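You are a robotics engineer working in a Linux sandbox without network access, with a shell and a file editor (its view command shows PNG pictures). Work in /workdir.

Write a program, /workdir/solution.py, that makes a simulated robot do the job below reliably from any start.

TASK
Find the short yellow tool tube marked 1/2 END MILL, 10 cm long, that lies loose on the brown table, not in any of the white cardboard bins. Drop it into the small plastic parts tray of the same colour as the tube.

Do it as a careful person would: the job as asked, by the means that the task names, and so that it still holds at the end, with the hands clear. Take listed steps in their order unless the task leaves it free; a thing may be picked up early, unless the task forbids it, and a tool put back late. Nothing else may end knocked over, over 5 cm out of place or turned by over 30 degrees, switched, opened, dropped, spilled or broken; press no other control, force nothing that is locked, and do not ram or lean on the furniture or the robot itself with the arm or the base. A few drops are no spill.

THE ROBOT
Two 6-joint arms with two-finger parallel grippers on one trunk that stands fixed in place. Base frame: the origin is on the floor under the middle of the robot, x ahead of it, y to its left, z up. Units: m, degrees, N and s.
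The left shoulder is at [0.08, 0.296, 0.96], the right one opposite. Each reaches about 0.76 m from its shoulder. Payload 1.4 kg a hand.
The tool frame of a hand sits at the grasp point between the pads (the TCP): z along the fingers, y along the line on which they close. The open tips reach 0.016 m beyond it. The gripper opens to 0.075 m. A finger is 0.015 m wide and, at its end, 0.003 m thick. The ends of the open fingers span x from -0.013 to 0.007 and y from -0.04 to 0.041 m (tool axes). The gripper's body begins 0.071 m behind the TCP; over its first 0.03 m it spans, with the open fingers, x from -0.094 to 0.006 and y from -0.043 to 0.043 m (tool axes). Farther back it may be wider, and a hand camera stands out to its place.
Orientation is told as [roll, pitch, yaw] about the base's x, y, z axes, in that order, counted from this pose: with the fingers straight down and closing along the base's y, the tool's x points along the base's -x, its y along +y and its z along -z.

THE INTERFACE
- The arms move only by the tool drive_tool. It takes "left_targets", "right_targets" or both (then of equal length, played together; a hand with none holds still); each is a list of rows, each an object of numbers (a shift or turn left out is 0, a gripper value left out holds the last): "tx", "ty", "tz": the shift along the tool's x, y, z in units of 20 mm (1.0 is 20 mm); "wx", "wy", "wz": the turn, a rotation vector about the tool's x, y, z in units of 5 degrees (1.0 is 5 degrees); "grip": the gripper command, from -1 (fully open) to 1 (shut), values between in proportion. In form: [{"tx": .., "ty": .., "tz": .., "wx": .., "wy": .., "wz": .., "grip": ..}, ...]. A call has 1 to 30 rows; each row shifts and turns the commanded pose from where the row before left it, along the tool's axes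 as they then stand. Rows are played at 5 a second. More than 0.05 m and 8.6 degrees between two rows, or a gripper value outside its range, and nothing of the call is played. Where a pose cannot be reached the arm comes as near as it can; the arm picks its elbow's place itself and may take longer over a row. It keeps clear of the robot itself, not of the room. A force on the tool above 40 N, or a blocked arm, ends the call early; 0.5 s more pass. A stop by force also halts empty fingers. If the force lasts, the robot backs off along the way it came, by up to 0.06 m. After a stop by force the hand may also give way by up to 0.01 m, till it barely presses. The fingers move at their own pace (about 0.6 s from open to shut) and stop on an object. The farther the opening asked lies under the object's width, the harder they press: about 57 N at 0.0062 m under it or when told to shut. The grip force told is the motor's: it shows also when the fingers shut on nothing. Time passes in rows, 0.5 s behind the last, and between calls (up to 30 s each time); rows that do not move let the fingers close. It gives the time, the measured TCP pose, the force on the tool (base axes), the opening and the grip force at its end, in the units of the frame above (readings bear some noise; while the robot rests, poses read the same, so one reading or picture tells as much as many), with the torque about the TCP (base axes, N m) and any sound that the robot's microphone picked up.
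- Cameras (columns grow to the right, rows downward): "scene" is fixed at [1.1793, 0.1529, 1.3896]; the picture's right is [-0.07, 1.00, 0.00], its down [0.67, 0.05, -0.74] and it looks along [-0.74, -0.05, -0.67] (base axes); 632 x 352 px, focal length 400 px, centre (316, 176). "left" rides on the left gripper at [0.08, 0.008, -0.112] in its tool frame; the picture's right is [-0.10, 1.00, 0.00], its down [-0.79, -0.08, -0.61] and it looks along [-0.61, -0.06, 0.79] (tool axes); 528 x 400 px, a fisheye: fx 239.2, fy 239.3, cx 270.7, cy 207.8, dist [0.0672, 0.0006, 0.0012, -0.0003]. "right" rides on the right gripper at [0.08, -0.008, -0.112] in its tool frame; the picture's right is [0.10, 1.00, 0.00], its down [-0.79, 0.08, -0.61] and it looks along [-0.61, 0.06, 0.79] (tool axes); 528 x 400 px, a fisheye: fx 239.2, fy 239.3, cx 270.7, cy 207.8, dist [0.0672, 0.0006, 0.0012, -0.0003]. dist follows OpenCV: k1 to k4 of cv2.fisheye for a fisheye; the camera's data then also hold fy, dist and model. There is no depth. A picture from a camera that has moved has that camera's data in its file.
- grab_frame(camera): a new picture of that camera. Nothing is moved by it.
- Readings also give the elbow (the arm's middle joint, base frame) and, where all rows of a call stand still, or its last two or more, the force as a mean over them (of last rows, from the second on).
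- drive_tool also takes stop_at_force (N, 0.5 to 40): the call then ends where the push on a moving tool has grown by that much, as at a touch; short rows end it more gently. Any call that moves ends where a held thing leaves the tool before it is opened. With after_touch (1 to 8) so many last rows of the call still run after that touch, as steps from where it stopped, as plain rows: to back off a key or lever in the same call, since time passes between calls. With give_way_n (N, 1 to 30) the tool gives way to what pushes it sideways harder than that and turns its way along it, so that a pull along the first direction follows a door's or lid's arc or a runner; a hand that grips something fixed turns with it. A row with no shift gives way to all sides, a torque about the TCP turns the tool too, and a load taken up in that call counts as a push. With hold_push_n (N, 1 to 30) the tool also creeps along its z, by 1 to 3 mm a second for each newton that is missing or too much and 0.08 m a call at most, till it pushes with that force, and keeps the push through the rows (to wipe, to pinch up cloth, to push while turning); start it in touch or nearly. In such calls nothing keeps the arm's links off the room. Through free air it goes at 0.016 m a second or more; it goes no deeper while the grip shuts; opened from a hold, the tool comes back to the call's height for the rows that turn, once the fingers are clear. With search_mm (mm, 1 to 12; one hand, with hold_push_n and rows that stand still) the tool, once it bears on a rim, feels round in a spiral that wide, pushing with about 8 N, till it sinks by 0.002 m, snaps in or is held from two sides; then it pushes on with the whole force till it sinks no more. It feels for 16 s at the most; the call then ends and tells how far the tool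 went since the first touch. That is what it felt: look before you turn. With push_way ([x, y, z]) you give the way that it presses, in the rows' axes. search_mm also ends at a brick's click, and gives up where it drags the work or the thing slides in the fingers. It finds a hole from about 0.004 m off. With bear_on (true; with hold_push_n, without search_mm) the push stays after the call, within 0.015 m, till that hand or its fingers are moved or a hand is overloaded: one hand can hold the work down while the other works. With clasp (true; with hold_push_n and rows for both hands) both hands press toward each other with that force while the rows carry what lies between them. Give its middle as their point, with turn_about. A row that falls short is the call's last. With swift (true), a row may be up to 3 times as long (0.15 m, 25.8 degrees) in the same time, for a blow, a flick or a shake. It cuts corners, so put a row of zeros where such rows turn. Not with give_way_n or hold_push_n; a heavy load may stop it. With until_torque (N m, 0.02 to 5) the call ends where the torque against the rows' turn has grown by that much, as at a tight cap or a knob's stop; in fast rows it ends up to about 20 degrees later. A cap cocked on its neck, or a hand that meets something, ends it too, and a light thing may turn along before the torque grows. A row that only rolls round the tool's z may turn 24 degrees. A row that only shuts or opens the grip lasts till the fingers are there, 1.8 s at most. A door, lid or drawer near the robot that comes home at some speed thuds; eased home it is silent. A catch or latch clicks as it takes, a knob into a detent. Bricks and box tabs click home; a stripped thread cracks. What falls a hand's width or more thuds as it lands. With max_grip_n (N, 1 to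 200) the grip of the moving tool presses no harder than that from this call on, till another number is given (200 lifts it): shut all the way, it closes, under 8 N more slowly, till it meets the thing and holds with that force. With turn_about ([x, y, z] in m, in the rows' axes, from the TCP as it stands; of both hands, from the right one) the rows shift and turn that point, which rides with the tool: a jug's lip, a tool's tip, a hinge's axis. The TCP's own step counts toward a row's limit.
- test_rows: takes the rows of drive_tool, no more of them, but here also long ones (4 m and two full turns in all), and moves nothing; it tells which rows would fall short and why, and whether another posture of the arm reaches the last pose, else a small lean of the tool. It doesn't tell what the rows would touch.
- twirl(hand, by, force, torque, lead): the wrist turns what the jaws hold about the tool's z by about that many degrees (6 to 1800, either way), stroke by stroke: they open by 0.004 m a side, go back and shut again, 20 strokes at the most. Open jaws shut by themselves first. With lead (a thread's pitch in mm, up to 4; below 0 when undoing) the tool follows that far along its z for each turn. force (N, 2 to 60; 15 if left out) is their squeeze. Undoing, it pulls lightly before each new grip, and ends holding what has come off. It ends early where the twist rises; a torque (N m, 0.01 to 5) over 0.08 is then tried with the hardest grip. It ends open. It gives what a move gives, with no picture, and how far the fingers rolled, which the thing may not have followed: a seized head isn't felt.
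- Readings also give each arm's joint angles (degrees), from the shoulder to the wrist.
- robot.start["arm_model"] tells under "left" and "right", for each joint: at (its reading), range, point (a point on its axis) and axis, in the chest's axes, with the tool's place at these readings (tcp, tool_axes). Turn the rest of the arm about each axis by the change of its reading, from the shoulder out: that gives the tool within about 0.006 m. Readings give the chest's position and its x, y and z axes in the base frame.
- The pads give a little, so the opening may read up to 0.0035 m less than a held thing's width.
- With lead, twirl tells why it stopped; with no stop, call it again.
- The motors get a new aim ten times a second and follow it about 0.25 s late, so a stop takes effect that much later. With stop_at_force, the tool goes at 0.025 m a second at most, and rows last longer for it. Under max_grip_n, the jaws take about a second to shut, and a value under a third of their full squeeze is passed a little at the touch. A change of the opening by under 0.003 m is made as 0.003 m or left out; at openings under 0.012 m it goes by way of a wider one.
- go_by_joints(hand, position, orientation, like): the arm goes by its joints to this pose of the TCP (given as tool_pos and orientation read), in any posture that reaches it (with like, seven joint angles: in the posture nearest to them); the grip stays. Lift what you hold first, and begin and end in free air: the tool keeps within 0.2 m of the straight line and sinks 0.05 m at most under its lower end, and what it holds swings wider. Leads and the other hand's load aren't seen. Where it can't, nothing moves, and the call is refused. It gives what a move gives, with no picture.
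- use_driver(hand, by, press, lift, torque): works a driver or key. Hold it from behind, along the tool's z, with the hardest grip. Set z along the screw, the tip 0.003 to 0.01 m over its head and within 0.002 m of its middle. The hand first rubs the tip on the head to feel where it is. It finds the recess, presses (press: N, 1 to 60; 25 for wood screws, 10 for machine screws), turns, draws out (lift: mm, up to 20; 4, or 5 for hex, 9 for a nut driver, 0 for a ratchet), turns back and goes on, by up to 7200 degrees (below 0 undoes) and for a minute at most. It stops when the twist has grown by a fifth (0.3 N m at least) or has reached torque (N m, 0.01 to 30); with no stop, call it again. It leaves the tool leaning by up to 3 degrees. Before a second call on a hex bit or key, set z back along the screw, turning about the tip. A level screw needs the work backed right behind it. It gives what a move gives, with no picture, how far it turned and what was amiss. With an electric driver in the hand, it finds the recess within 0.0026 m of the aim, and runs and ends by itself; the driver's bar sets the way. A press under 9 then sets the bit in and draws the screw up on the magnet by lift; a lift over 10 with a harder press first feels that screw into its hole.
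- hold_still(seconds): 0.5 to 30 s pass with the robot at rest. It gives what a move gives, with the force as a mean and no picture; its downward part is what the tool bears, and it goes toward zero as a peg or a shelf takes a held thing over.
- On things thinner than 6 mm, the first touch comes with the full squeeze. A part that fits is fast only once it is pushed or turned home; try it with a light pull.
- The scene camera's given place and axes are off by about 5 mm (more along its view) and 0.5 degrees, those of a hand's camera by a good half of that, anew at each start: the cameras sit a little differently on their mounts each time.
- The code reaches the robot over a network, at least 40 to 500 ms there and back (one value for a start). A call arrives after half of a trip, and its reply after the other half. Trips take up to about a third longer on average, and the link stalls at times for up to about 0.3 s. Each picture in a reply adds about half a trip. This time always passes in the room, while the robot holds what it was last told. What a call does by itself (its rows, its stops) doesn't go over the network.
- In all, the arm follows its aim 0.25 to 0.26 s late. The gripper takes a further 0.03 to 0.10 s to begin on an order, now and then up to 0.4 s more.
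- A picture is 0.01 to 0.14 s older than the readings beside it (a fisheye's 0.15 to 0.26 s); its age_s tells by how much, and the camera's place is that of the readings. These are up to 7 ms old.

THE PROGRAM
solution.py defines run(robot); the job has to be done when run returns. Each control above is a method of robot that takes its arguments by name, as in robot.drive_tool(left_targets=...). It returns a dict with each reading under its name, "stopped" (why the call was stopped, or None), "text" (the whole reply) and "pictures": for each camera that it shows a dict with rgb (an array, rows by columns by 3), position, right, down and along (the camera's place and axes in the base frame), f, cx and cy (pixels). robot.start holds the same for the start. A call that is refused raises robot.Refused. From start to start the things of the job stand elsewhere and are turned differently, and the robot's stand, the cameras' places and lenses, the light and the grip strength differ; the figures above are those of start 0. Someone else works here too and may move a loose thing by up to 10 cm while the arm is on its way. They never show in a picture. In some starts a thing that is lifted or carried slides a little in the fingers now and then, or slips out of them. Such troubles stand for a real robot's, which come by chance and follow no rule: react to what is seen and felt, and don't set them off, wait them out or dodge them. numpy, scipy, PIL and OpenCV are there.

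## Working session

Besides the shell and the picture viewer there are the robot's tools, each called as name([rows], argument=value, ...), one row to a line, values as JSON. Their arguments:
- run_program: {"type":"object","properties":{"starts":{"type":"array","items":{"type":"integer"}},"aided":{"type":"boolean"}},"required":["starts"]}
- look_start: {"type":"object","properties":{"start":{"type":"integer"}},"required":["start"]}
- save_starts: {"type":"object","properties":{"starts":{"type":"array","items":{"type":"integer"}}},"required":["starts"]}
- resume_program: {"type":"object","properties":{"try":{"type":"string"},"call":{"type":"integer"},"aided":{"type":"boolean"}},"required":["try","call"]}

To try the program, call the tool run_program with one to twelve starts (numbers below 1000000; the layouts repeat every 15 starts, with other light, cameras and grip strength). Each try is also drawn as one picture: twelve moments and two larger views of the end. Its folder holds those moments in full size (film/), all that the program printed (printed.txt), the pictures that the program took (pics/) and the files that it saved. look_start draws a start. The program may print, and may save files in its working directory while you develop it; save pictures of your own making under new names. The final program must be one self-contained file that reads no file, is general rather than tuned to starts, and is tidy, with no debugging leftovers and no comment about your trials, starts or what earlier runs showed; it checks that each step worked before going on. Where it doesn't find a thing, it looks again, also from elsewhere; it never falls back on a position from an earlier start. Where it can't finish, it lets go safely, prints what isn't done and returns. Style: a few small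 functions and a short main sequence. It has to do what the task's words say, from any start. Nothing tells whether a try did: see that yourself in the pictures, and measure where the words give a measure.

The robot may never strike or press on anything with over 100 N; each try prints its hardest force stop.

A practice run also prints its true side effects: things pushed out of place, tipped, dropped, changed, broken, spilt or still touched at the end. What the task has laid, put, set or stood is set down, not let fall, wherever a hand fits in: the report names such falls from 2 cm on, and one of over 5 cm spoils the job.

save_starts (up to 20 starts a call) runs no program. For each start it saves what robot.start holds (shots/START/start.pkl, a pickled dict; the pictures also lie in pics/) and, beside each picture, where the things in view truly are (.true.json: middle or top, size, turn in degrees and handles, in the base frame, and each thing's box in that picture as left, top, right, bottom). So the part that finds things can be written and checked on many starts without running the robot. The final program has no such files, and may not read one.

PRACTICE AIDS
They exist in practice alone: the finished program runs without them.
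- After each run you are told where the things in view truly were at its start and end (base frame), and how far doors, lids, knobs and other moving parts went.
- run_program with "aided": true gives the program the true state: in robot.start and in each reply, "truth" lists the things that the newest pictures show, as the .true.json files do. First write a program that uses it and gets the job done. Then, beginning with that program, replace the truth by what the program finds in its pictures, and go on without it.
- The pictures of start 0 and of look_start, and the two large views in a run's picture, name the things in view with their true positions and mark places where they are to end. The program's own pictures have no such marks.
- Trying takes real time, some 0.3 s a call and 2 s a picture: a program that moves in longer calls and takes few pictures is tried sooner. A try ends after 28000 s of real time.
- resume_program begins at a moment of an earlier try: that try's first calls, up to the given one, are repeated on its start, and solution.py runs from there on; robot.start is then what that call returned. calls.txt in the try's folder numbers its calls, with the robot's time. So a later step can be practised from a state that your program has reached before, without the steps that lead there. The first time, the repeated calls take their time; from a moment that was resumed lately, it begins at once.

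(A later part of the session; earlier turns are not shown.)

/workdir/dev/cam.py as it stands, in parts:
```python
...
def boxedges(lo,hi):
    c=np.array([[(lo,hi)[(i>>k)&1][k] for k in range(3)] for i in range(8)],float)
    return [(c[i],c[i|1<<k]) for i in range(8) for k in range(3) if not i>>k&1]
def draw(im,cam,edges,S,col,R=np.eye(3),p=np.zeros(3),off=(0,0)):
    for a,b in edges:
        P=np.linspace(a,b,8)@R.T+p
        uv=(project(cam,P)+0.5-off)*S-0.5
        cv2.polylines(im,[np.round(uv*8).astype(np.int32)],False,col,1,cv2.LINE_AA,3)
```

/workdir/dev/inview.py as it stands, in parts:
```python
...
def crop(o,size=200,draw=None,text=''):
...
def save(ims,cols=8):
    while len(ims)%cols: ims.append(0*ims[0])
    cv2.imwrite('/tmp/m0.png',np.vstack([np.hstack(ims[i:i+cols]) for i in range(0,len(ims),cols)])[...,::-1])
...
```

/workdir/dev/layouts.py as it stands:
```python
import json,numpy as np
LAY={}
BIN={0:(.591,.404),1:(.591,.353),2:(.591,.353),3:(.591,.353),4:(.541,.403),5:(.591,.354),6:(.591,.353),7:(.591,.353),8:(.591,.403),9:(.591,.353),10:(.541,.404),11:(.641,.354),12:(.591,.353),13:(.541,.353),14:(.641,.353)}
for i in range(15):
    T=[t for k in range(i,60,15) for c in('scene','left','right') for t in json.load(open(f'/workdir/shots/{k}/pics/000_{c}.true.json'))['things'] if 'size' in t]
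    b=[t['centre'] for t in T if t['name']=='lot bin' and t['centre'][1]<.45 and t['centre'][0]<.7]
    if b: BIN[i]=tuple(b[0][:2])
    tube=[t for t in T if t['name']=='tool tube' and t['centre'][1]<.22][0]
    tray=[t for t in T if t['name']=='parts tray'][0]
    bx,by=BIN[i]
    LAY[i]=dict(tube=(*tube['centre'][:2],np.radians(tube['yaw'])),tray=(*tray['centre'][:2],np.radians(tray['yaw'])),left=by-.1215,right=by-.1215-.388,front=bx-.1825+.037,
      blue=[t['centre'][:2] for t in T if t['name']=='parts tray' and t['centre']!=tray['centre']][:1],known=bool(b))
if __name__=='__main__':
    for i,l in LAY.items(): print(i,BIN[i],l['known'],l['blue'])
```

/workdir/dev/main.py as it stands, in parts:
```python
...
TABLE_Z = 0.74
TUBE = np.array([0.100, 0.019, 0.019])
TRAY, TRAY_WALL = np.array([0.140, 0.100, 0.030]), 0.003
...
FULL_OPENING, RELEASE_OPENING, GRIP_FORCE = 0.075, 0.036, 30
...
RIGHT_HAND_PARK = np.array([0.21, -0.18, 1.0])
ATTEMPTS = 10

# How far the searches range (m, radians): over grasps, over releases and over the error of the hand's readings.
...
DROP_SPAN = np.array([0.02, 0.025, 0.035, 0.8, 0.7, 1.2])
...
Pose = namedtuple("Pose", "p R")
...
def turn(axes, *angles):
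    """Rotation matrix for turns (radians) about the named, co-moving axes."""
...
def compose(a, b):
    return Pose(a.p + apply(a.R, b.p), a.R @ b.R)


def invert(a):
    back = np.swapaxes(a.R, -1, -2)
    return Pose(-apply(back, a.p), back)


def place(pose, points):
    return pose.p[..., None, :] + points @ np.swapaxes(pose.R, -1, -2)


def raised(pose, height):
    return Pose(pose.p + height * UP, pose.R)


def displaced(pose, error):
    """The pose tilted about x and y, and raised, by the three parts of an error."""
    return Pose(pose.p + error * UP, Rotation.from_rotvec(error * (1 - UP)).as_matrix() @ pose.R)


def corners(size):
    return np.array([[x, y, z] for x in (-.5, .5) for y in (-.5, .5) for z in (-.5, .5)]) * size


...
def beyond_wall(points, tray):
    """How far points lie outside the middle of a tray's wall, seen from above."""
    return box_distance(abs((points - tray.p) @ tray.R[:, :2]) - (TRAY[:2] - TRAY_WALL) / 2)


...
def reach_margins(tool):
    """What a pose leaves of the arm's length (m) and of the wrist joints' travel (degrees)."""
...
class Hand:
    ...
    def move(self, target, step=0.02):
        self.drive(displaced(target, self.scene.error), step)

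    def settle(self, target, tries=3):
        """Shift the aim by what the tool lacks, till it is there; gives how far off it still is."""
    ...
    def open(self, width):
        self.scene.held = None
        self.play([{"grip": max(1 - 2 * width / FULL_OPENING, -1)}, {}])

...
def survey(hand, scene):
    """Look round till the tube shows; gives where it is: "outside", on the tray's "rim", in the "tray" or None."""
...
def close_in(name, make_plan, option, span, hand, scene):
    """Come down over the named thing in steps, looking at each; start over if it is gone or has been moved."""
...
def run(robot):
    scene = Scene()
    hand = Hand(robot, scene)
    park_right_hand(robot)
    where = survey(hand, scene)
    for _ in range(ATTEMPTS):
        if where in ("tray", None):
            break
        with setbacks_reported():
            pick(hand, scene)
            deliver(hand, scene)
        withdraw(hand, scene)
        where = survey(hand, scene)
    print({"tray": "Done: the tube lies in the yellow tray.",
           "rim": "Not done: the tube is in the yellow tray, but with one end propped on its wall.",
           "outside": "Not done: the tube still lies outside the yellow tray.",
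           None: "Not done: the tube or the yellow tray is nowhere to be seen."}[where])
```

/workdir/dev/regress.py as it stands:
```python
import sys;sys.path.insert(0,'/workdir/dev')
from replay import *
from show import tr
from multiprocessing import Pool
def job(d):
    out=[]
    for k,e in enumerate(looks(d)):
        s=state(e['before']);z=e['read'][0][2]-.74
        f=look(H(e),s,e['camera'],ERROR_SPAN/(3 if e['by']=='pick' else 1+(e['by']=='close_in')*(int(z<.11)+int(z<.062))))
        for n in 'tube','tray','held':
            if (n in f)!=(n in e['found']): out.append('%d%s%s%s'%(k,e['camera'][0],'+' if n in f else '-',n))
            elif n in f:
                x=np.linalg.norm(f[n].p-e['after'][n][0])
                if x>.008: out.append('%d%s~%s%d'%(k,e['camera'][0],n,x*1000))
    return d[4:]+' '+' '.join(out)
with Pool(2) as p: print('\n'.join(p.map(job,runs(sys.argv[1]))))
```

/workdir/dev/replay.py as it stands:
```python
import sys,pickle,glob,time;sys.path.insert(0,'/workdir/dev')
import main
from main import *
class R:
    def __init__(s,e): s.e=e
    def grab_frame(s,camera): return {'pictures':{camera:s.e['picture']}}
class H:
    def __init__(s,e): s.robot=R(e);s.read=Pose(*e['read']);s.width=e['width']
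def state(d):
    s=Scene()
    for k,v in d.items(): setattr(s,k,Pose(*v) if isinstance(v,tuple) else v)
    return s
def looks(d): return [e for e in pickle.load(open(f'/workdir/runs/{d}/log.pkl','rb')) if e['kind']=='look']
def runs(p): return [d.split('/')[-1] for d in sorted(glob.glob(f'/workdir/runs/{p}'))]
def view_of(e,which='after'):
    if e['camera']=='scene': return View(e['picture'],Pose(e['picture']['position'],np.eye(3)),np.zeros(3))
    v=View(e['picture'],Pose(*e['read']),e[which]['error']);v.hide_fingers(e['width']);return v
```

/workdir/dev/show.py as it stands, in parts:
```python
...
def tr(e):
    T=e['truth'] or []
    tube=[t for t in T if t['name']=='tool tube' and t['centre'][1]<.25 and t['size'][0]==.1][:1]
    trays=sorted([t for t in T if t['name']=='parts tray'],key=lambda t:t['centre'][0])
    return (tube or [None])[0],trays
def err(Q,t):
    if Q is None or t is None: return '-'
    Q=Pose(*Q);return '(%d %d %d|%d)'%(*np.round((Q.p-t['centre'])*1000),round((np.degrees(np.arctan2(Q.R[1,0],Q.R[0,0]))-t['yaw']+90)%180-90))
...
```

```bash
cd /workdir && python3 dev/show.py d 019_start305 | sed -n '28,200p' | cut -c1-150 | tail -48; cat > /tmp/t.py <<'EOF'
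import sys;sys.path.insert(0,'/workdir/dev')
from inview import *
from show import tr
L=looks('019_start305');ims=[]
for k in (5,6,7,12,13,14,15,16,17,18,19,20):
    e=L[k];t,_=tr(e);s=state(e['after'])
    ims.append(crop(dict(e=e,d='019_start305',k=k,tube=t,inside=t is not None),260,s.tube if s.propped else None))
save(ims,6)
EOF
python3 /tmp/t.py
```

```text
     drive 2 59.1 [526. -41. 892.] [  2. -31. -37.] F [-1.  1. -1.] 0.0527 
     drive 8 61.4 [528. -47. 902.] [ 11. -33. -23.] F [-4.  4. -0.] 0.0527 
 8 close_ left  z162 w52 err[3. 0. 6.] wall 4 tray(-6 0 0|-3) tube(-6 4 0|-5) blue
     drive 9 64.3 [539. -52. 847.] [ 11. -34. -22.] F [-1.  0.  2.] 0.0527 
     drive 2 65.3 [538. -50. 836.] [ 12. -33. -23.] F [-8.  8. -0.] 0.0527 
 9 close_ left  z 96 w52 err[3. 1. 3.] wall 4 tray(-1 1 0|-4) tube(-1 5 0|-5) blue
     drive 6 67.6 [551. -54. 803.] [ 12. -34. -23.] F [ 3. -3.  0.] 0.0527 
     drive 2 68.6 [548. -48. 792.] [ 13. -33. -24.] F [-0.  1. -0.] 0.0527 
10 close_ left  z 52 w52 err[3. 1. 3.] wall 4 tray(1 4 0|-3) tube(1 7 0|-5) blue
     drive 3 70.3 [552. -46. 798.] [ 13. -34. -23.] F [ 4. -4. -2.] 0.0527 
     drive 2 71.3 [554. -48. 805.] [ 13. -35. -23.] F [-0. -0. -2.] 0.0527 
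     drive 5 72.9 [559. -51. 795.] [ 12. -37. -22.] F [-1. -0.  1.] 0.0527 
     drive 4 74.3 [554. -47. 771.] [ 13. -35. -23.] F [-9.  9.  2.] 0.0527 
     drive 3 76.7 [555. -47. 771.] [ 13. -35. -23.] F [-1.  1.  1.] 0.0186 
     drive 7 78.7 [549. -43. 810.] [ 14. -33. -23.] F [-1.  1. -2.] 0.0186 
11 pick   left  z 70 w18 err[3. 1. 4.] wall 4 tray(1 3 0|-2) tube(6 2 -39|10) held(1 4 -6|-2)tilt 17/100 blue
     drive 4 80.5 [544. -40. 844.] [ 14. -32. -24.] F [ 4. -4. -2.] 0.0186 
     drive 15 84.1 [ 574. -100.  835.] [  1. -49. -55.] F [ 1. -2. -0.] 0.0186 
     drive 6 85.9 [ 578. -101.  806.] [  1. -50. -56.] F [-1. -0.  1.] 0.0186 
     drive 2 86.9 [ 578. -102.  801.] [  2. -51. -56.] F [-1. -1.  2.] 0.0186 
     drive 2 88.1 [ 580. -102.  802.] [  2. -51. -56.] F [ 0. -1.  3.] 0.0357 
     drive 2 89.1 [ 580. -102.  802.] [  2. -51. -56.] F [ 0. -1.  1.] 0.0357 
     drive 9 91.5 [ 575. -102.  874.] [  1. -50. -56.] F [ 5. -5. -2.] 0.0357 
     drive 2 92.5 [ 575. -100.  881.] [  1. -49. -56.] F [ 5. -2.  0.] 0.0357 
     drive 13 95.7 [ 343.  137. 1004.] [  3. -37. -26.] F [ 5. -2.  3.] 0.0357 
12 <genex left  z264 w35 err[3. 0. 4.] wall -6 tray(-13 0 0|-3) blue CONTENT
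13 <genex scene z264 w35 err[3. 0. 4.] wall 4 tray(-8 2 0|2) blue CONTENT
     drive 16 100.4 [525. -39. 890.] [  3. -30. -37.] F [-9.  7. -2.] 0.0357 
14 survey left  z150 w35 err[3. 0. 5.] wall 4 tray(-3 -2 0|-3) blue CONTENT
     drive 2 106.2 [524. -39. 890.] [  3. -30. -37.] F [-3.  4. -1.] 0.0456 
     drive 7 108.2 [560. -97. 900.] [ -9. -51. -38.] F [ 3. -3.  0.] 0.0456 
15 close_ left  z160 w45 err[ 3. -0.  3.] wall 4 tray(10 0 0|-3) tube(7 2 1|-4) blue
     drive 10 111.4 [ 586. -114.  848.] [ -8. -52. -39.] F [-7.  4.  1.] 0.0456 
     drive 2 112.3 [ 593. -114.  849.] [ -8. -54. -39.] F [-2.  1.  1.] 0.0456 
16 close_ left  z108 w45 err[ 2. -0. -7.] wall 4 tray(28 -4 0|-2) tube(25 -2 1|-3) blue
     drive 8 115.1 [ 610. -123.  794.] [ -9. -54. -38.] F [-6.  3.  2.] 0.0456 
     drive 2 116.1 [ 614. -123.  796.] [ -9. -54. -36.] F [-5.  3.  1.] 0.0456 
17 close_ left  z 56 w45 err[ 2. -1. -4.] wall 4 tray(37 -4 0|2) tube(36 -2 1|1)
     drive 3 118.0 [ 624. -121.  798.] [-10. -56. -32.] F [ 1. -2.  0.] 0.0456 
     drive 5 119.7 [ 626. -124.  788.] [-10. -58. -32.] F [-2.  3.  4.] 0.0456 
     drive 4 121.0 [ 628. -125.  787.] [-10. -58. -32.] F [-4.  3.  7.] 0.0456 
     drive 2 122.0 [ 628. -125.  787.] [-10. -58. -32.] F [-3.  3.  7.] 0.0456 
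     drive 12 125.0 [ 626. -125.  875.] [ -9. -58. -32.] F [ 8. -6. -1.] 0.0456 
     drive 15 128.6 [342. 138. 998.] [  3. -39. -27.] F [ 2. -3.  1.] 0.0456 
18 <genex left  z258 w45 err[-0.  3.  2.] wall 8 tray(6 6 0|-2) blue
19 <genex scene z258 w45 err[-0.  3.  2.] wall 4 tray(-6 3 0|2) blue CONTENT
     drive 16 133.4 [528. -40. 888.] [ -2. -30. -34.] F [-8.  5. -1.] 0.0456 
20 survey left  z147 w45 err[1. 2. 5.] wall 4 tray(1 2 0|-3) blue CONTENT
```

View /tmp/m0.png

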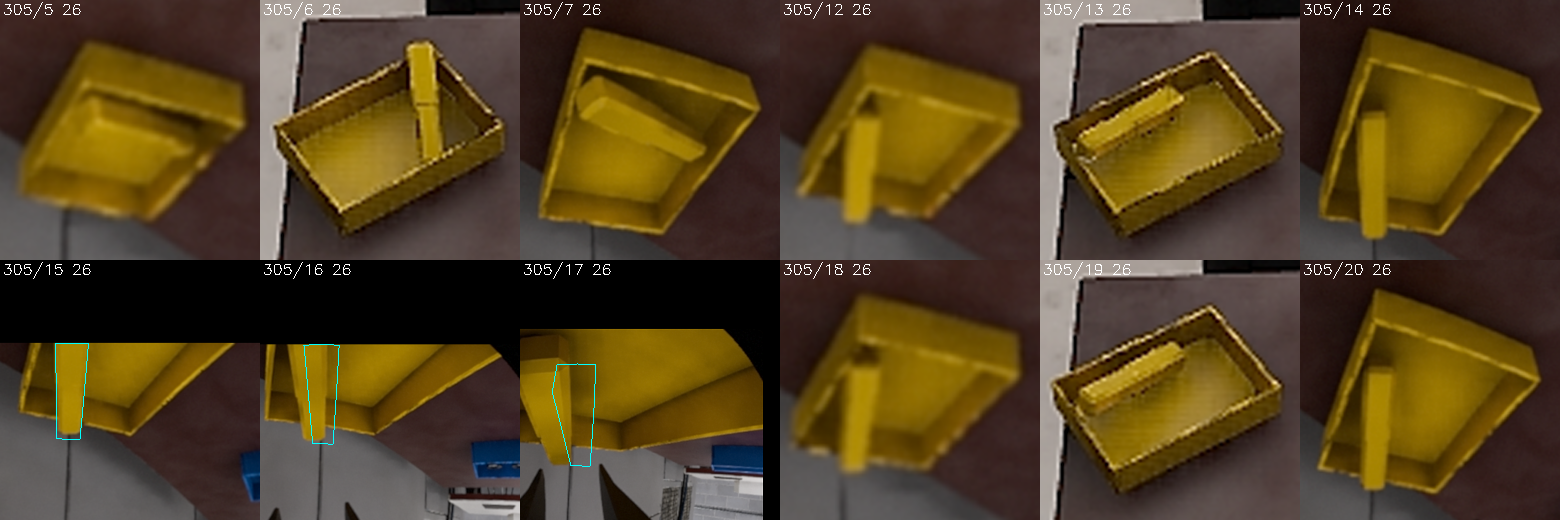

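```bash
cd /workdir && cat > dev/wrap_rim2.py <<'EOF'

# ---------------- practice: let go on the way in, with one end over the rim ----------------
_deliver = deliver
SAB = {'n': 0}
def deliver(hand, scene):
    SAB['n'] += 1
    if SAB['n'] == 1: SAB['from'] = hand.pose
    if SAB['n'] > DROPS:
        return _deliver(hand, scene)
    rng = np.random.default_rng(int(1e4 * sum(hand.robot.start['left_tool_pos'])) + SAB['n'])
    release = close_in("tray", plan_drop, drop_option, DROP_SPAN, hand, scene)[0]
    tube = compose(release, scene.held)
    for _ in range(3000):
        a = np.arctan2(*(SAB['from'].p - tube.p)[1::-1]) + rng.uniform(-.9, .9)
        P = Pose(tube.p + rng.uniform(0, .05) * np.array([np.cos(a), np.sin(a), 0]), turn('z', rng.uniform(-.4, .4)) @ tube.R)
        E = place(P, np.outer([-.05, .05], [1, 0, 0])); b = beyond_wall(E, scene.tray); ends = np.sort(b)
        if not (ends[0] < -.02 and .006 < ends[1] < .016): continue
        target = raised(compose(P, invert(scene.held)), TABLE_Z + TRAY[2] + 0.016 - E[b.argmax(), 2])
        target = raised(target, max(0, TABLE_Z + 0.02 - place(compose(target, scene.held), corners(TUBE))[:, 2].min()))
        if reach_margins(displaced(target, scene.error))[0] > 0.003: break
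    else:
        print('no SAB'); return _deliver(hand, scene)
    print('SAB', np.round(ends * 1000))
    hand.move(raised(hand.pose, 0.03)); hand.move(raised(target, 0.025)); hand.settle(target, 2); hand.open(RELEASE_OPENING)
EOF
(cat dev/main.py dev/wrap.py dev/wrap_rim2.py; echo "DROPS = 2") > solution.py; python3 -c "import ast;ast.parse(open('solution.py').read())"
```

```text
(no output)
```

run_program(starts=[315,316,318,320,323,324,325,327,328,329], aided=true)

```text
start 315: the program ran to its end; ended at 94 s after 53 calls; force stops 0; side effects: none; picture: runs/020_start315/film.png
truly, at the start (base frame, m): tool tube middle [0.513, 0.188, 0.749], turned -18.0 degrees; parts tray middle [0.762, 0.06, 0.755], turned 150.0 degrees; tool tube middle [0.533, 0.427, 0.753], turned -177.0 degrees; drill bit middle [0.596, 0.362, 0.748], turned -176.0 degrees; tool tube middle [0.62, 0.32, 0.756], turned 3.0 degrees; lot bin middle [0.591, 0.403, 0.838], turned -90.0 degrees
truly, at the end (base frame, m): tool tube middle [0.76, 0.075, 0.752], turned -81.0 degrees; parts tray middle [0.759, 0.071, 0.755], turned 145.0 degrees; tool tube middle [0.62, 0.32, 0.756], turned 3.0 degrees; flange nut middle [0.89, 0.13, 0.751], turned -70.0 degrees; flange nut middle [0.89, 0.09, 0.751], turned -50.0 degrees; flange nut middle [0.89, 0.17, 0.751], turned -90.0 degrees; parts tray middle [0.91, 0.13, 0.755], turned -90.0 degrees; drill bit middle [0.596, 0.362, 0.748], turned -176.0 degrees; flange nut middle [0.93, 0.13, 0.751], turned -10.0 degrees; flange nut middle [0.93, 0.09, 0.751], turned 10.0 degrees; flange nut middle [0.93, 0.17, 0.751], turned -30.0 degrees; lot bin middle [0.591, 0.403, 0.838], turned -90.0 degrees; small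 carton middle [0.887, 0.348, 0.76], turned 38.0 degrees; tool tube middle [0.533, 0.427, 0.753], turned -177.0 degrees; drill bit middle [0.62, 0.463, 0.747], turned -176.0 degrees; tool tube middle [0.623, 0.496, 0.756], turned 0.0 degrees
truly, parts that move: horizontal mill emergency stop slides from 0 (shut) to 8 (open) mm: 0 at the start, 0 to 0 on the way, 0 at the end
SAB [-37.  13.]
  propped? True 3 1.32 true z [0.767]
Setback: the fingers missed the tube.
  propped? False 3 0.68 true z [0.752]
Done: the tube lies in the yellow tray.
clock 93.5 looks 16

start 316: the program ran to its end; ended at 123 s after 74 calls; force stops 0; side effects: none; picture: runs/020_start316/film.png
truly, at the start (base frame, m): tool tube middle [0.628, 0.175, 0.749], turned -12.0 degrees; parts tray middle [0.574, -0.045, 0.755], turned -116.0 degrees; tool tube middle [0.527, 0.515, 0.759], turned -4.0 degrees; end mill middle [0.503, 0.594, 0.75], turned -1.0 degrees; tool tube middle [0.504, 0.633, 0.756], turned -168.0 degrees; tool tube middle [0.531, 0.563, 0.753], turned 7.0 degrees; tool tube middle [0.533, 0.377, 0.753], turned -177.0 degrees; tool tube middle [0.522, 0.687, 0.759], turned 8.0 degrees
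truly, at the end (base frame, m): tool tube middle [0.549, -0.031, 0.752], turned -102.0 degrees; parts tray middle [0.572, -0.044, 0.755], turned -115.0 degrees; tool tube middle [0.62, 0.27, 0.756], turned 3.0 degrees; flange nut middle [0.846, -0.01, 0.751], turned -50.0 degrees; flange nut middle [0.846, 0.03, 0.751], turned -70.0 degrees; flange nut middle [0.846, 0.07, 0.751], turned -90.0 degrees; drill bit middle [0.596, 0.312, 0.748], turned -176.0 degrees; parts tray middle [0.866, 0.03, 0.755], turned -90.0 degrees; flange nut middle [0.886, -0.01, 0.751], turned 10.0 degrees; flange nut middle [0.886, 0.03, 0.751], turned -10.0 degrees; flange nut middle [0.886, 0.07, 0.751], turned -30.0 degrees; lot bin middle [0.591, 0.353, 0.838], turned -90.0 degrees; tool tube middle [0.533, 0.377, 0.753], turned -177.0 degrees
SAB [-36.  11.]
  propped? True 3 1.49 true z [0.766]
SAB [-30.  10.]
  propped? False 3 0.76 true z [0.752]
Done: the tube lies in the yellow tray.
clock 123.1 looks 21

start 318: the program ran to its end; ended at 65 s after 33 calls; force stops 0; side effects: none; picture: runs/020_start318/film.png
truly, at the start (base frame, m): tool tube middle [0.536, 0.11, 0.749], turned -45.0 degrees; parts tray middle [0.653, -0.106, 0.755], turned -3.0 degrees; tool tube middle [0.533, 0.377, 0.753], turned -177.0 degrees; drill bit middle [0.596, 0.312, 0.748], turned -176.0 degrees; tool tube middle [0.62, 0.27, 0.756], turned 3.0 degrees; lot bin middle [0.591, 0.353, 0.838], turned -90.0 degrees; drill bit middle [0.62, 0.413, 0.747], turned -176.0 degrees; tool tube middle [0.527, 0.515, 0.759], turned -4.0 degrees; tool tube middle [0.623, 0.446, 0.756], turned 0.0 degrees
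truly, at the end (base frame, m): tool tube middle [0.644, -0.111, 0.752], turned 45.0 degrees; parts tray middle [0.652, -0.11, 0.755], turned 0.0 degrees; flange nut middle [0.834, -0.01, 0.751], turned -50.0 degrees; flange nut middle [0.834, 0.03, 0.751], turned -70.0 degrees; flange nut middle [0.834, 0.07, 0.751], turned -90.0 degrees; parts tray middle [0.854, 0.03, 0.755], turned -90.0 degrees; flange nut middle [0.874, -0.01, 0.751], turned 10.0 degrees; flange nut middle [0.874, 0.03, 0.751], turned -10.0 degrees; flange nut middle [0.874, 0.07, 0.751], turned -30.0 degrees; tool tube middle [0.62, 0.27, 0.756], turned 3.0 degrees; drill bit middle [0.596, 0.312, 0.748], turned -176.0 degrees; lot bin middle [0.591, 0.353, 0.838], turned -90.0 degrees
SAB [-35.  14.]
  propped? False 3 0.67 true z [0.752]
Done: the tube lies in the yellow tray.
clock 63.7 looks 10

start 320: the program ran to its end; ended at 268 s after 139 calls; force stops 0; side effects: none; picture: runs/020_start320/film.png
truly, at the start (base frame, m): tool tube middle [0.549, 0.152, 0.749], turned -111.0 degrees; parts tray middle [0.581, -0.083, 0.755], turned -57.0 degrees; tool tube middle [0.527, 0.515, 0.759], turned -4.0 degrees; end mill middle [0.503, 0.594, 0.75], turned -1.0 degrees; tool tube middle [0.531, 0.563, 0.753], turned 7.0 degrees; tool tube middle [0.504, 0.633, 0.756], turned -168.0 degrees; tool tube middle [0.533, 0.377, 0.753], turned -177.0 degrees; tool tube middle [0.522, 0.687, 0.759], turned 8.0 degrees; tool tube middle [0.623, 0.446, 0.756], turned 0.0 degrees; lot bin middle [0.591, 0.353, 0.838], turned -90.0 degrees; drill bit middle [0.62, 0.413, 0.747], turned -176.0 degrees; lot bin middle [0.595, 0.602, 0.838], turned -90.0 degrees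; drill bit middle [0.596, 0.312, 0.748], turned -176.0 degrees
truly, at the end (base frame, m): tool tube middle [0.598, -0.067, 0.752], turned 115.0 degrees; parts tray middle [0.571, -0.09, 0.755], turned -68.0 degrees; flange nut middle [0.823, 0.03, 0.751], turned -70.0 degrees; flange nut middle [0.823, 0.07, 0.751], turned -90.0 degrees; tool tube middle [0.62, 0.27, 0.756], turned 3.0 degrees; parts tray middle [0.843, 0.03, 0.755], turned -90.0 degrees; flange nut middle [0.863, -0.01, 0.751], turned 10.0 degrees; flange nut middle [0.863, 0.03, 0.751], turned -10.0 degrees; flange nut middle [0.863, 0.07, 0.751], turned -30.0 degrees; drill bit middle [0.596, 0.312, 0.748], turned -176.0 degrees; lot bin middle [0.591, 0.353, 0.838], turned -90.0 degrees; tool tube middle [0.533, 0.377, 0.753], turned -177.0 degrees
truly, parts that move: horizontal mill emergency stop slides from 0 (shut) to 8 (open) mm: 0 at the start, 0 to 0 on the way, 0 at the end
SAB [-30.   7.]
  propped? True 3 1.78 true z [0.766]
Setback: the fingers hold more than the tube.
  propped? True 3 1.99 true z [0.767]
Setback: the fingers missed the tube.
  propped? True 3 1.71 true z [0.766]
Setback: the fingers missed the tube.
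  propped? True 3 1.41 true z [0.766]
Setback: the fingers missed the tube.
  propped? False 3 0.83 true z [0.752]
Done: the tube lies in the yellow tray.
clock 268.0 looks 40

start 323: the program ran to its end; ended at 84 s after 44 calls; force stops 0; side effects: none; picture: runs/020_start323/film.png
truly, at the start (base frame, m): tool tube middle [0.525, 0.149, 0.749], turned -63.0 degrees; parts tray middle [0.708, -0.006, 0.755], turned -66.0 degrees
truly, at the end (base frame, m): tool tube middle [0.708, 0.015, 0.752], turned -36.0 degrees; parts tray middle [0.708, -0.004, 0.755], turned -67.0 degrees; flange nut middle [0.834, 0.04, 0.751], turned -50.0 degrees; flange nut middle [0.834, 0.08, 0.751], turned -70.0 degrees; flange nut middle [0.834, 0.12, 0.751], turned -90.0 degrees; parts tray middle [0.854, 0.08, 0.755], turned -90.0 degrees; flange nut middle [0.874, 0.04, 0.751], turned 10.0 degrees; flange nut middle [0.874, 0.08, 0.751], turned -10.0 degrees; flange nut middle [0.874, 0.12, 0.751], turned -30.0 degrees; tool tube middle [0.67, 0.32, 0.756], turned 3.0 degrees; drill bit middle [0.646, 0.362, 0.748], turned -176.0 degrees; lot bin middle [0.641, 0.403, 0.838], turned -90.0 degrees; tool tube middle [0.583, 0.427, 0.753], turned -177.0 degrees; drill bit middle [0.67, 0.463, 0.747], turned -176.0 degrees; small carton middle [0.937, 0.348, 0.76], turned 38.0 degrees
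truly, parts that move: horizontal mill emergency stop slides from 0 (shut) to 8 (open) mm: 0 at the start, 0 to 0 on the way, 0 at the end
SAB [-35.   6.]
  propped? False 3 0.78 true z [0.752]
Done: the tube lies in the yellow tray.
clock 83.4 looks 13

start 324: the program ran to its end; ended at 73 s after 42 calls; force stops 0; side effects: none; picture: runs/020_start324/film.png
truly, at the start (base frame, m): tool tube middle [0.494, 0.155, 0.749], turned -91.0 degrees; parts tray middle [0.596, 0.006, 0.755], turned -63.0 degrees; tool tube middle [0.533, 0.377, 0.753], turned -177.0 degrees; drill bit middle [0.596, 0.312, 0.748], turned -176.0 degrees; tool tube middle [0.62, 0.27, 0.756], turned 3.0 degrees; lot bin middle [0.591, 0.353, 0.838], turned -90.0 degrees; drill bit middle [0.62, 0.413, 0.747], turned -176.0 degrees; tool tube middle [0.527, 0.515, 0.759], turned -4.0 degrees; tool tube middle [0.623, 0.446, 0.756], turned 0.0 degrees
truly, at the end (base frame, m): tool tube middle [0.613, 0.022, 0.752], turned 114.0 degrees; parts tray middle [0.596, 0.006, 0.755], turned -63.0 degrees; flange nut middle [0.799, 0.03, 0.751], turned -70.0 degrees; flange nut middle [0.799, -0.01, 0.751], turned -50.0 degrees; flange nut middle [0.799, 0.07, 0.751], turned -90.0 degrees; tool tube middle [0.62, 0.27, 0.756], turned 3.0 degrees; parts tray middle [0.819, 0.03, 0.755], turned -90.0 degrees; flange nut middle [0.839, 0.03, 0.751], turned -10.0 degrees; flange nut middle [0.839, -0.01, 0.751], turned 10.0 degrees; flange nut middle [0.839, 0.07, 0.751], turned -30.0 degrees; drill bit middle [0.596, 0.312, 0.748], turned -176.0 degrees; lot bin middle [0.591, 0.353, 0.838], turned -90.0 degrees; tool tube middle [0.533, 0.377, 0.753], turned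 -177.0 degrees; drill bit middle [0.62, 0.413, 0.747], turned -176.0 degrees; small carton middle [0.887, 0.298, 0.76], turned 38.0 degrees; tool tube middle [0.623, 0.446, 0.756], turned 0.0 degrees
CUT ['w 26 (row 26: joint 4 at its end (1 is at the shou']
CUT ['w 6 (row 6: joint 4 at its end (1 is at the should']
SAB [-39.  10.]
  propped? False 3 0.8 true z [0.752]
Done: the tube lies in the yellow tray.
clock 72.5 looks 12

start 325: the program ran to its end; ended at 94 s after 55 calls; force stops 0; side effects: none; picture: runs/020_start325/film.png
truly, at the start (base frame, m): tool tube middle [0.666, 0.172, 0.749], turned 16.0 degrees; parts tray middle [0.698, -0.032, 0.755], turned 94.0 degrees; tool tube middle [0.483, 0.427, 0.753], turned -177.0 degrees; tool tube middle [0.57, 0.32, 0.756], turned 3.0 degrees; drill bit middle [0.545, 0.363, 0.748], turned -176.0 degrees; lot bin middle [0.541, 0.404, 0.838], turned -90.0 degrees
truly, at the end (base frame, m): tool tube middle [0.692, -0.024, 0.752], turned -34.0 degrees; parts tray middle [0.695, -0.032, 0.755], turned 95.0 degrees; flange nut middle [0.84, -0.002, 0.751], turned -50.0 degrees; flange nut middle [0.84, 0.038, 0.751], turned -70.0 degrees; flange nut middle [0.84, 0.078, 0.751], turned -90.0 degrees; parts tray middle [0.86, 0.038, 0.755], turned -90.0 degrees; flange nut middle [0.88, -0.002, 0.751], turned 10.0 degrees; flange nut middle [0.88, 0.038, 0.751], turned -10.0 degrees; flange nut middle [0.88, 0.078, 0.751], turned -30.0 degrees; tool tube middle [0.57, 0.32, 0.756], turned 3.0 degrees; drill bit middle [0.545, 0.363, 0.748], turned -176.0 degrees; lot bin middle [0.541, 0.404, 0.838], turned -90.0 degrees; small carton middle [0.837, 0.348, 0.76], turned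 38.0 degrees
SAB [-45.  10.]
  propped? True 3 1.38 true z [0.767]
Setback: the fingers missed the tube.
  propped? False 3 0.76 true z [0.752]
Done: the tube lies in the yellow tray.
clock 93.9 looks 16

start 327: the program ran to its end; ended at 65 s after 43 calls; force stops 0; side effects: none; picture: runs/020_start327/film.png
truly, at the start (base frame, m): tool tube middle [0.62, 0.056, 0.749], turned -162.0 degrees; parts tray middle [0.655, -0.095, 0.755], turned 9.0 degrees; tool tube middle [0.533, 0.377, 0.753], turned -177.0 degrees; tool tube middle [0.62, 0.27, 0.756], turned 3.0 degrees; drill bit middle [0.596, 0.312, 0.748], turned -176.0 degrees
truly, at the end (base frame, m): tool tube middle [0.649, -0.086, 0.752], turned 160.0 degrees; parts tray middle [0.655, -0.096, 0.755], turned 9.0 degrees; flange nut middle [0.811, -0.01, 0.751], turned -50.0 degrees; flange nut middle [0.811, 0.03, 0.751], turned -70.0 degrees; flange nut middle [0.811, 0.07, 0.751], turned -90.0 degrees; parts tray middle [0.831, 0.03, 0.755], turned -90.0 degrees; flange nut middle [0.851, -0.01, 0.751], turned 10.0 degrees; flange nut middle [0.851, 0.03, 0.751], turned -10.0 degrees; flange nut middle [0.851, 0.07, 0.751], turned -30.0 degrees; tool tube middle [0.62, 0.27, 0.756], turned 3.0 degrees; drill bit middle [0.596, 0.312, 0.748], turned -176.0 degrees; lot bin middle [0.591, 0.353, 0.838], turned -90.0 degrees; tool tube middle [0.533, 0.377, 0.753], turned -177.0 degrees
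truly, parts that move: horizontal mill emergency stop slides from 0 (shut) to 8 (open) mm: 0 at the start, 0 to 0 on the way, 0 at the end
SAB [-47.  13.]
  propped? False 3 0.76 true z [0.752]
Done: the tube lies in the yellow tray.
clock 65.3 looks 13

start 328: the program ran to its end; ended at 104 s after 62 calls; force stops 0; side effects: none; picture: runs/020_start328/film.png
truly, at the start (base frame, m): tool tube middle [0.447, 0.107, 0.749], turned -105.0 degrees; parts tray middle [0.507, -0.047, 0.755], turned -68.0 degrees; tool tube middle [0.477, 0.515, 0.759], turned -4.0 degrees; end mill middle [0.453, 0.594, 0.75], turned -1.0 degrees; tool tube middle [0.481, 0.564, 0.753], turned 7.0 degrees; tool tube middle [0.483, 0.377, 0.753], turned -177.0 degrees; tool tube middle [0.454, 0.633, 0.756], turned -168.0 degrees; tool tube middle [0.472, 0.687, 0.759], turned 8.0 degrees; tool tube middle [0.573, 0.446, 0.756], turned 0.0 degrees; lot bin middle [0.541, 0.354, 0.838], turned -90.0 degrees; drill bit middle [0.57, 0.413, 0.747], turned -176.0 degrees; lot bin middle [0.545, 0.602, 0.838], turned -90.0 degrees; drill bit middle [0.545, 0.313, 0.748], turned -176.0 degrees; tool tube middle [0.57, 0.27, 0.756], turned 3.0 degrees
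truly, at the end (base frame, m): tool tube middle [0.5, -0.044, 0.752], turned 118.0 degrees; parts tray middle [0.504, -0.047, 0.755], turned -69.0 degrees; flange nut middle [0.703, -0.01, 0.751], turned -50.0 degrees; flange nut middle [0.703, 0.03, 0.751], turned -70.0 degrees; flange nut middle [0.703, 0.07, 0.751], turned -90.0 degrees; parts tray middle [0.723, 0.03, 0.755], turned -90.0 degrees; flange nut middle [0.743, -0.01, 0.751], turned 10.0 degrees; flange nut middle [0.743, 0.03, 0.751], turned -10.0 degrees; flange nut middle [0.743, 0.07, 0.751], turned -30.0 degrees; tool tube middle [0.57, 0.27, 0.756], turned 3.0 degrees; drill bit middle [0.545, 0.313, 0.748], turned -176.0 degrees; lot bin middle [0.541, 0.354, 0.838], turned -90.0 degrees; tool tube middle [0.483, 0.377, 0.753], turned -177.0 degrees
SAB [-42.  10.]
  propped? True 3 1.39 true z [0.766]
SAB [-40.   6.]
  propped? False 3 0.68 true z [0.752]
Done: the tube lies in the yellow tray.
clock 104.2 looks 19

start 329: the program ran to its end; ended at 69 s after 42 calls; force stops 0; side effects: none; picture: runs/020_start329/film.png
truly, at the start (base frame, m): tool tube middle [0.54, 0.091, 0.749], turned -119.0 degrees; parts tray middle [0.634, -0.071, 0.755], turned -161.0 degrees; tool tube middle [0.577, 0.515, 0.759], turned -4.0 degrees; end mill middle [0.553, 0.594, 0.75], turned -1.0 degrees; tool tube middle [0.583, 0.377, 0.753], turned -177.0 degrees; tool tube middle [0.554, 0.633, 0.756], turned -168.0 degrees; tool tube middle [0.581, 0.563, 0.753], turned 7.0 degrees
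truly, at the end (base frame, m): tool tube middle [0.621, -0.07, 0.752], turned -110.0 degrees; parts tray middle [0.633, -0.067, 0.755], turned -161.0 degrees; flange nut middle [0.762, -0.01, 0.751], turned -50.0 degrees; flange nut middle [0.762, 0.03, 0.751], turned -70.0 degrees; flange nut middle [0.762, 0.07, 0.751], turned -90.0 degrees; parts tray middle [0.782, 0.03, 0.755], turned -90.0 degrees; flange nut middle [0.802, -0.01, 0.751], turned 10.0 degrees; flange nut middle [0.802, 0.03, 0.751], turned -10.0 degrees; flange nut middle [0.802, 0.07, 0.751], turned -30.0 degrees; tool tube middle [0.67, 0.27, 0.756], turned 3.0 degrees; drill bit middle [0.646, 0.312, 0.748], turned -176.0 degrees; lot bin middle [0.641, 0.353, 0.838], turned -90.0 degrees; tool tube middle [0.583, 0.377, 0.753], turned -177.0 degrees
SAB [-27.  10.]
  propped? False 3 0.66 true z [0.752]
Done: the tube lies in the yellow tray.
clock 69.3 looks 12
```

```bash
cd /workdir && cp dev/main.py solution.py
```

```text
(no output)
```

```bash
cd /workdir && for d in 020_start315 020_start320 020_start325 020_start316 020_start328; do echo == $d; python3 - $d <<'EOF'
import sys;sys.path.insert(0,'/workdir/dev')
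from replay import *
from show import tr,err
np.set_printoptions(precision=0,suppress=True,linewidth=220)
for k,e in enumerate(looks(sys.argv[1])):
    a=e['after']
    if not a['propped'] or a['held']: continue
    t,trays=tr(e);T=min(trays,key=lambda t:np.linalg.norm(a['tray'][0]-t['centre']))
    R=e['read'][1];print(k,e['by'][:6],'z%d'%((e['read'][0][2]-.74)*1000),'tilt%d'%np.degrees(np.arccos(-R[2,2])),'w%d'%(e['width']*1000),np.r_[np.degrees(a['error'][:2]),a['error'][2]*1000],'tray' in e['found'],err(a['tray'],T),err(a['tube'],t))
EOF
done; cat > /tmp/t.py <<'EOF'
import sys;sys.path.insert(0,'/workdir/dev')
from replay import *
import cam
ims=[]
for d in '020_start315','020_start325','020_start320':
  for k,e in enumerate(looks(d)):
    a=e['after']
    if not a['propped'] or a['held']: continue
    pic=e['picture'];im=np.ascontiguousarray((255*(pic['rgb']/255)**.8).astype(np.uint8));read=Pose(*e['read']);M=compose(read,invert(displaced(read,-a['error'])))
    for n,size in('tube',TUBE),('tray',TRAY):
        b=compose(M,Pose(*a[n]));cam.draw(im,pic,cam.boxedges(-size/2,size/2),1,(0,255,255) if n in e['found'] else (255,0,0),b.R,b.p)
    ims.append(cv2.putText(im[:294].copy(),d[-3:]+'/%d'%k,(5,25),0,.8,(255,255,255),2))
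ims=ims[:15]
while len(ims)%3: ims.append(0*ims[0])
cv2.imwrite('/tmp/m0.png',cv2.resize(np.vstack([np.hstack(ims[i:i+3]) for i in range(0,len(ims),3)]),None,fx=.8,fy=.8,interpolation=cv2.INTER_AREA)[...,::-1])
EOF
python3 /tmp/t.py
```

```text
== 020_start315
10 close_ z164 tilt44 w50 [-1. -2. 19.] True (3 4 0|0) (1 6 -1|3)
11 close_ z125 tilt48 w50 [-1. -2. 18.] True (3 7 0|0) (1 8 -1|2)
12 close_ z90 tilt49 w50 [-1. -2. 19.] True (5 6 0|0) (3 7 -1|2)
== 020_start320
10 close_ z160 tilt33 w46 [2. 1. 1.] True (1 3 0|-3) (3 4 0|-3)
11 close_ z101 tilt33 w46 [ 2.  1. -6.] True (3 0 0|-3) (5 0 0|-4)
12 close_ z62 tilt33 w46 [ 2.  1. -3.] True (6 3 0|-2) (7 4 0|-2)
16 close_ z161 tilt32 w44 [2. 1. 1.] True (2 2 0|-3) (6 2 -1|-3)
17 close_ z97 tilt32 w44 [2. 1. 1.] False (2 2 0|-3) (6 2 -1|-3)
18 <genex z264 tilt37 w44 [2. 2. 0.] True (-11 -4 0|-3) (-7 -4 -1|-3)
19 close_ z164 tilt33 w44 [2. 2. 3.] True (3 2 0|-3) (7 2 -1|-3)
20 close_ z98 tilt32 w44 [ 3.  2. -4.] True (4 -1 0|-4) (8 -1 -1|-4)
21 close_ z62 tilt32 w44 [ 3.  2. -5.] True (12 -5 0|-3) (16 -5 -1|-4)
25 close_ z154 tilt27 w64 [-1.  2. -7.] True (-10 8 0|-4) (-6 5 1|-5)
26 close_ z106 tilt27 w64 [-1.  2. -7.] False (-10 8 0|-4) (-6 5 1|-5)
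27 <genex z255 tilt38 w64 [  0.   3. -10.] True (2 0 0|-5) (7 -3 1|-6)
28 close_ z165 tilt24 w64 [-1.  2. -6.] True (-9 8 0|-4) (-5 5 1|-5)
29 close_ z98 tilt22 w64 [-2.  2. -9.] True (-5 9 0|-3) (-2 6 1|-5)
30 close_ z69 tilt22 w64 [ -2.   2. -10.] True (-6 8 0|-3) (-2 5 1|-4)
34 close_ z159 tilt31 w45 [ 1.  1. -1.] True (2 5 0|-3) (4 4 0|-3)
35 close_ z106 tilt31 w45 [ 1.  1. -1.] True (5 6 0|-2) (7 5 0|-2)
36 close_ z68 tilt31 w45 [ 2.  1. -3.] True (4 5 0|-2) (6 4 0|-2)
== 020_start325
10 close_ z168 tilt41 w64 [ 1. -1.  6.] True (-7 -5 0|-2) (-5 -4 0|-1)
11 close_ z108 tilt43 w64 [ 1. -1.  6.] True (-6 -4 0|-2) (-5 -3 0|-1)
12 close_ z82 tilt43 w64 [ 1. -1.  6.] True (-6 -3 0|-1) (-5 -2 0|0)
== 020_start316
12 close_ z172 tilt20 w44 [-4.  0. 10.] True (-1 2 0|4) (-1 7 2|4)
13 close_ z101 tilt20 w44 [-4. -1.  9.] True (-1 -1 0|4) (-2 4 2|4)
14 close_ z77 tilt21 w44 [-4. -1.  8.] True (-1 1 0|4) (-2 6 2|4)
== 020_start328
10 close_ z152 tilt8 w44 [-2.  1.  8.] True (0 5 0|2) (-3 6 0|0)
11 close_ z103 tilt9 w44 [-2.  1.  7.] True (2 8 0|3) (-2 8 0|1)
12 close_ z69 tilt9 w44 [-2.  1.  6.] True (1 7 0|3) (-3 7 0|1)
```

View /tmp/m0.png

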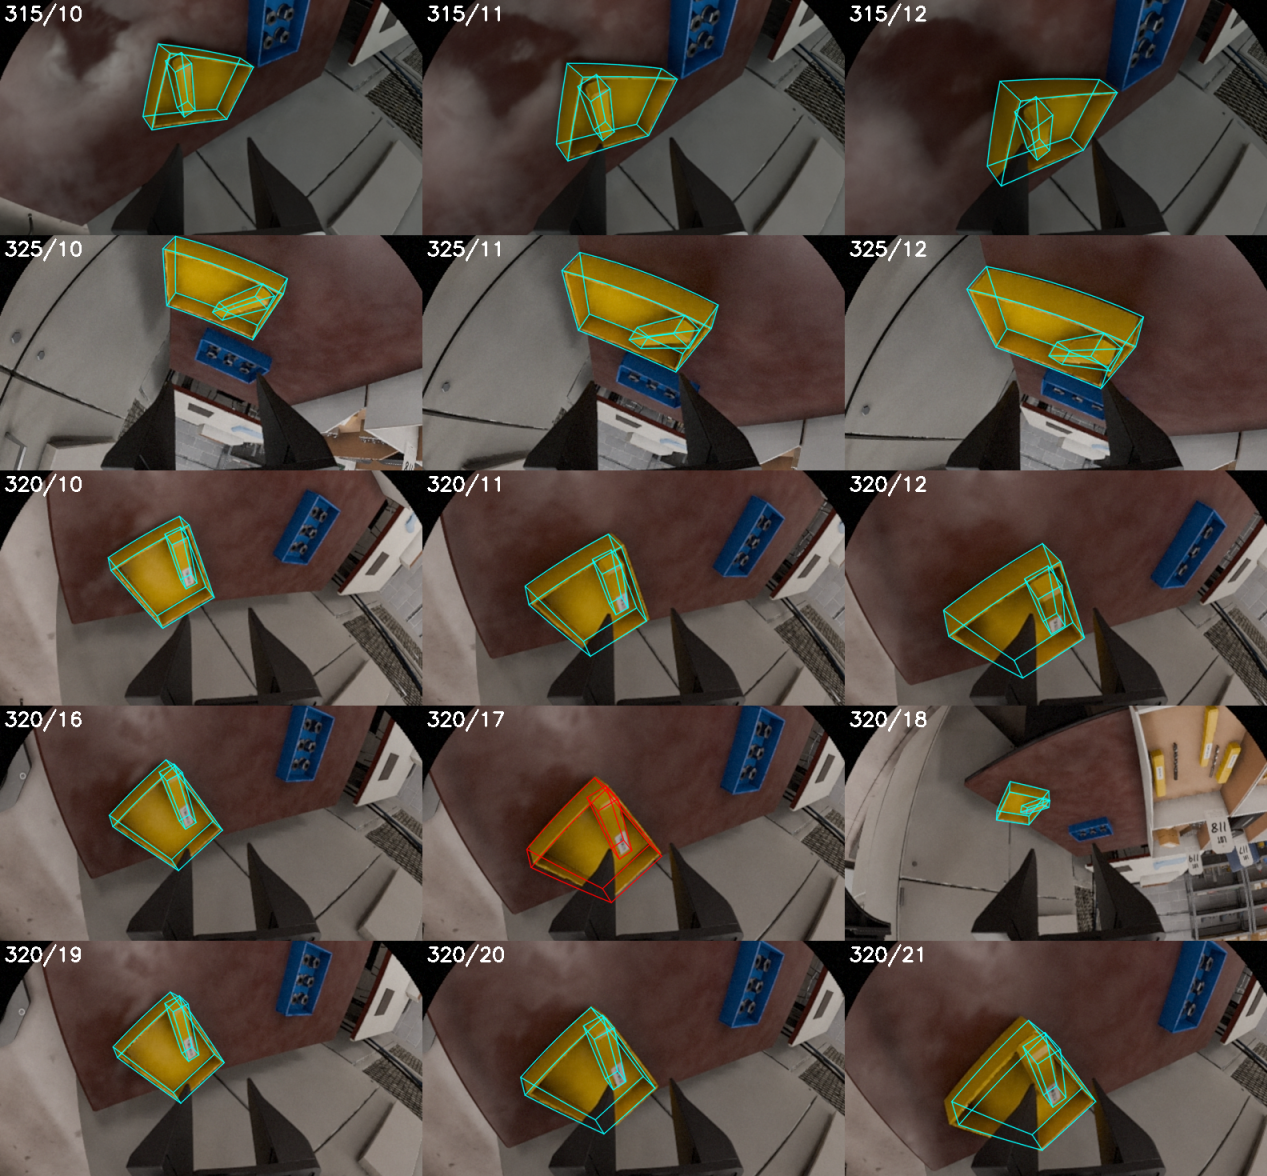

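```bash
cd /workdir && python3 - <<'EOF'
s=open('dev/main.py').read()
def rep(a,b):
    global s
    assert s.count(a)==1,(s.count(a),a)
    s=s.replace(a,b)
rep("ATTEMPTS = 10\n",'ATTEMPTS = {"outside": 10, "rim": 4}  # by where the tube is; a grasp inside the tray can nudge the tray\n')
rep('''    where = survey(hand, scene)
    for _ in range(ATTEMPTS):
        if where in ("tray", None):
            break
''','''    where, attempts_left = survey(hand, scene), dict(ATTEMPTS)
    while attempts_left.get(where):
        attempts_left[where] -= 1
''')
open('dev/main.py','w').write(s)
s=open('dev/regress.py').read()
s=s.replace("e['by']=='pick'","e['by']=='pick'")
open('dev/regress.py','w').write(s)
EOF
cp dev/main.py solution.py; export OMP_NUM_THREADS=1 OPENBLAS_NUM_THREADS=1; timeout 200 python3 dev/regress.py '018_start300'; timeout 350 python3 dev/regress.py '01[45]*'
```

```text
start300 30s-tube 33s-tube 36s-tube 39s-tube 42s-tube 44s-tube 47s-tube 50s-tube 52s-tube 54s-tube 57s-tube 60s-tube 63s-tube 65s-tube 67s-tube
start47 9l+tray 10l+tray 17s-tube
start48 
start50 8l+tray 9l~tube16 9l+tray 10l+tray 11l~tube16 11l+tray 12l~tube16 12l+tray 13l+tray 15l+tray 16l~tube17 16l+tray 17l+tray 18l~tube17 18l+tray 19l+tray 21l+tray 22l~tube18 22l+tray 23l+tray 24l+tray 25l~tube9 25l+tray 26l~tube12 26l+tray 28l~tube8 28l+tray 29l~tube21 29l+tray 30l~tube9 30l+tray 31l~tube19 31l+tray 32l~tube21 32l+tray 33l~tube25 33l+tray 34l+tube 34l~tray22 35l-tube 35l~tray24 37l+tray 38l~tube22 38l+tray 39l+tray 40l~tube17 40l+tray 41l~tube27 41l+tray 43l~tube11 43l+tray 44l~tube8 44l+tray 45l~tube8 45l+tray 47l+tray 48l~tube11 48l+tray 49l~tube14 49l+tray 51l+tray 52l~tube11 52l+tray 53l~tube16 53l+tray 55l+tray 56l~tube20 56l+tray 57l~tube8 57l+tray 58l~tube18 58l+tray 59l~tube16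 59l+tray
start53 7l+tube 7l+tray 13l~tray14
start55 12l~tray20
start59 9l~tray8 10l~tube112 10l+tray 12l+tray 13l+tray 14l+tray 16l~tray52
start45 
start50 
start57 
start61 
start66 
start69 
```

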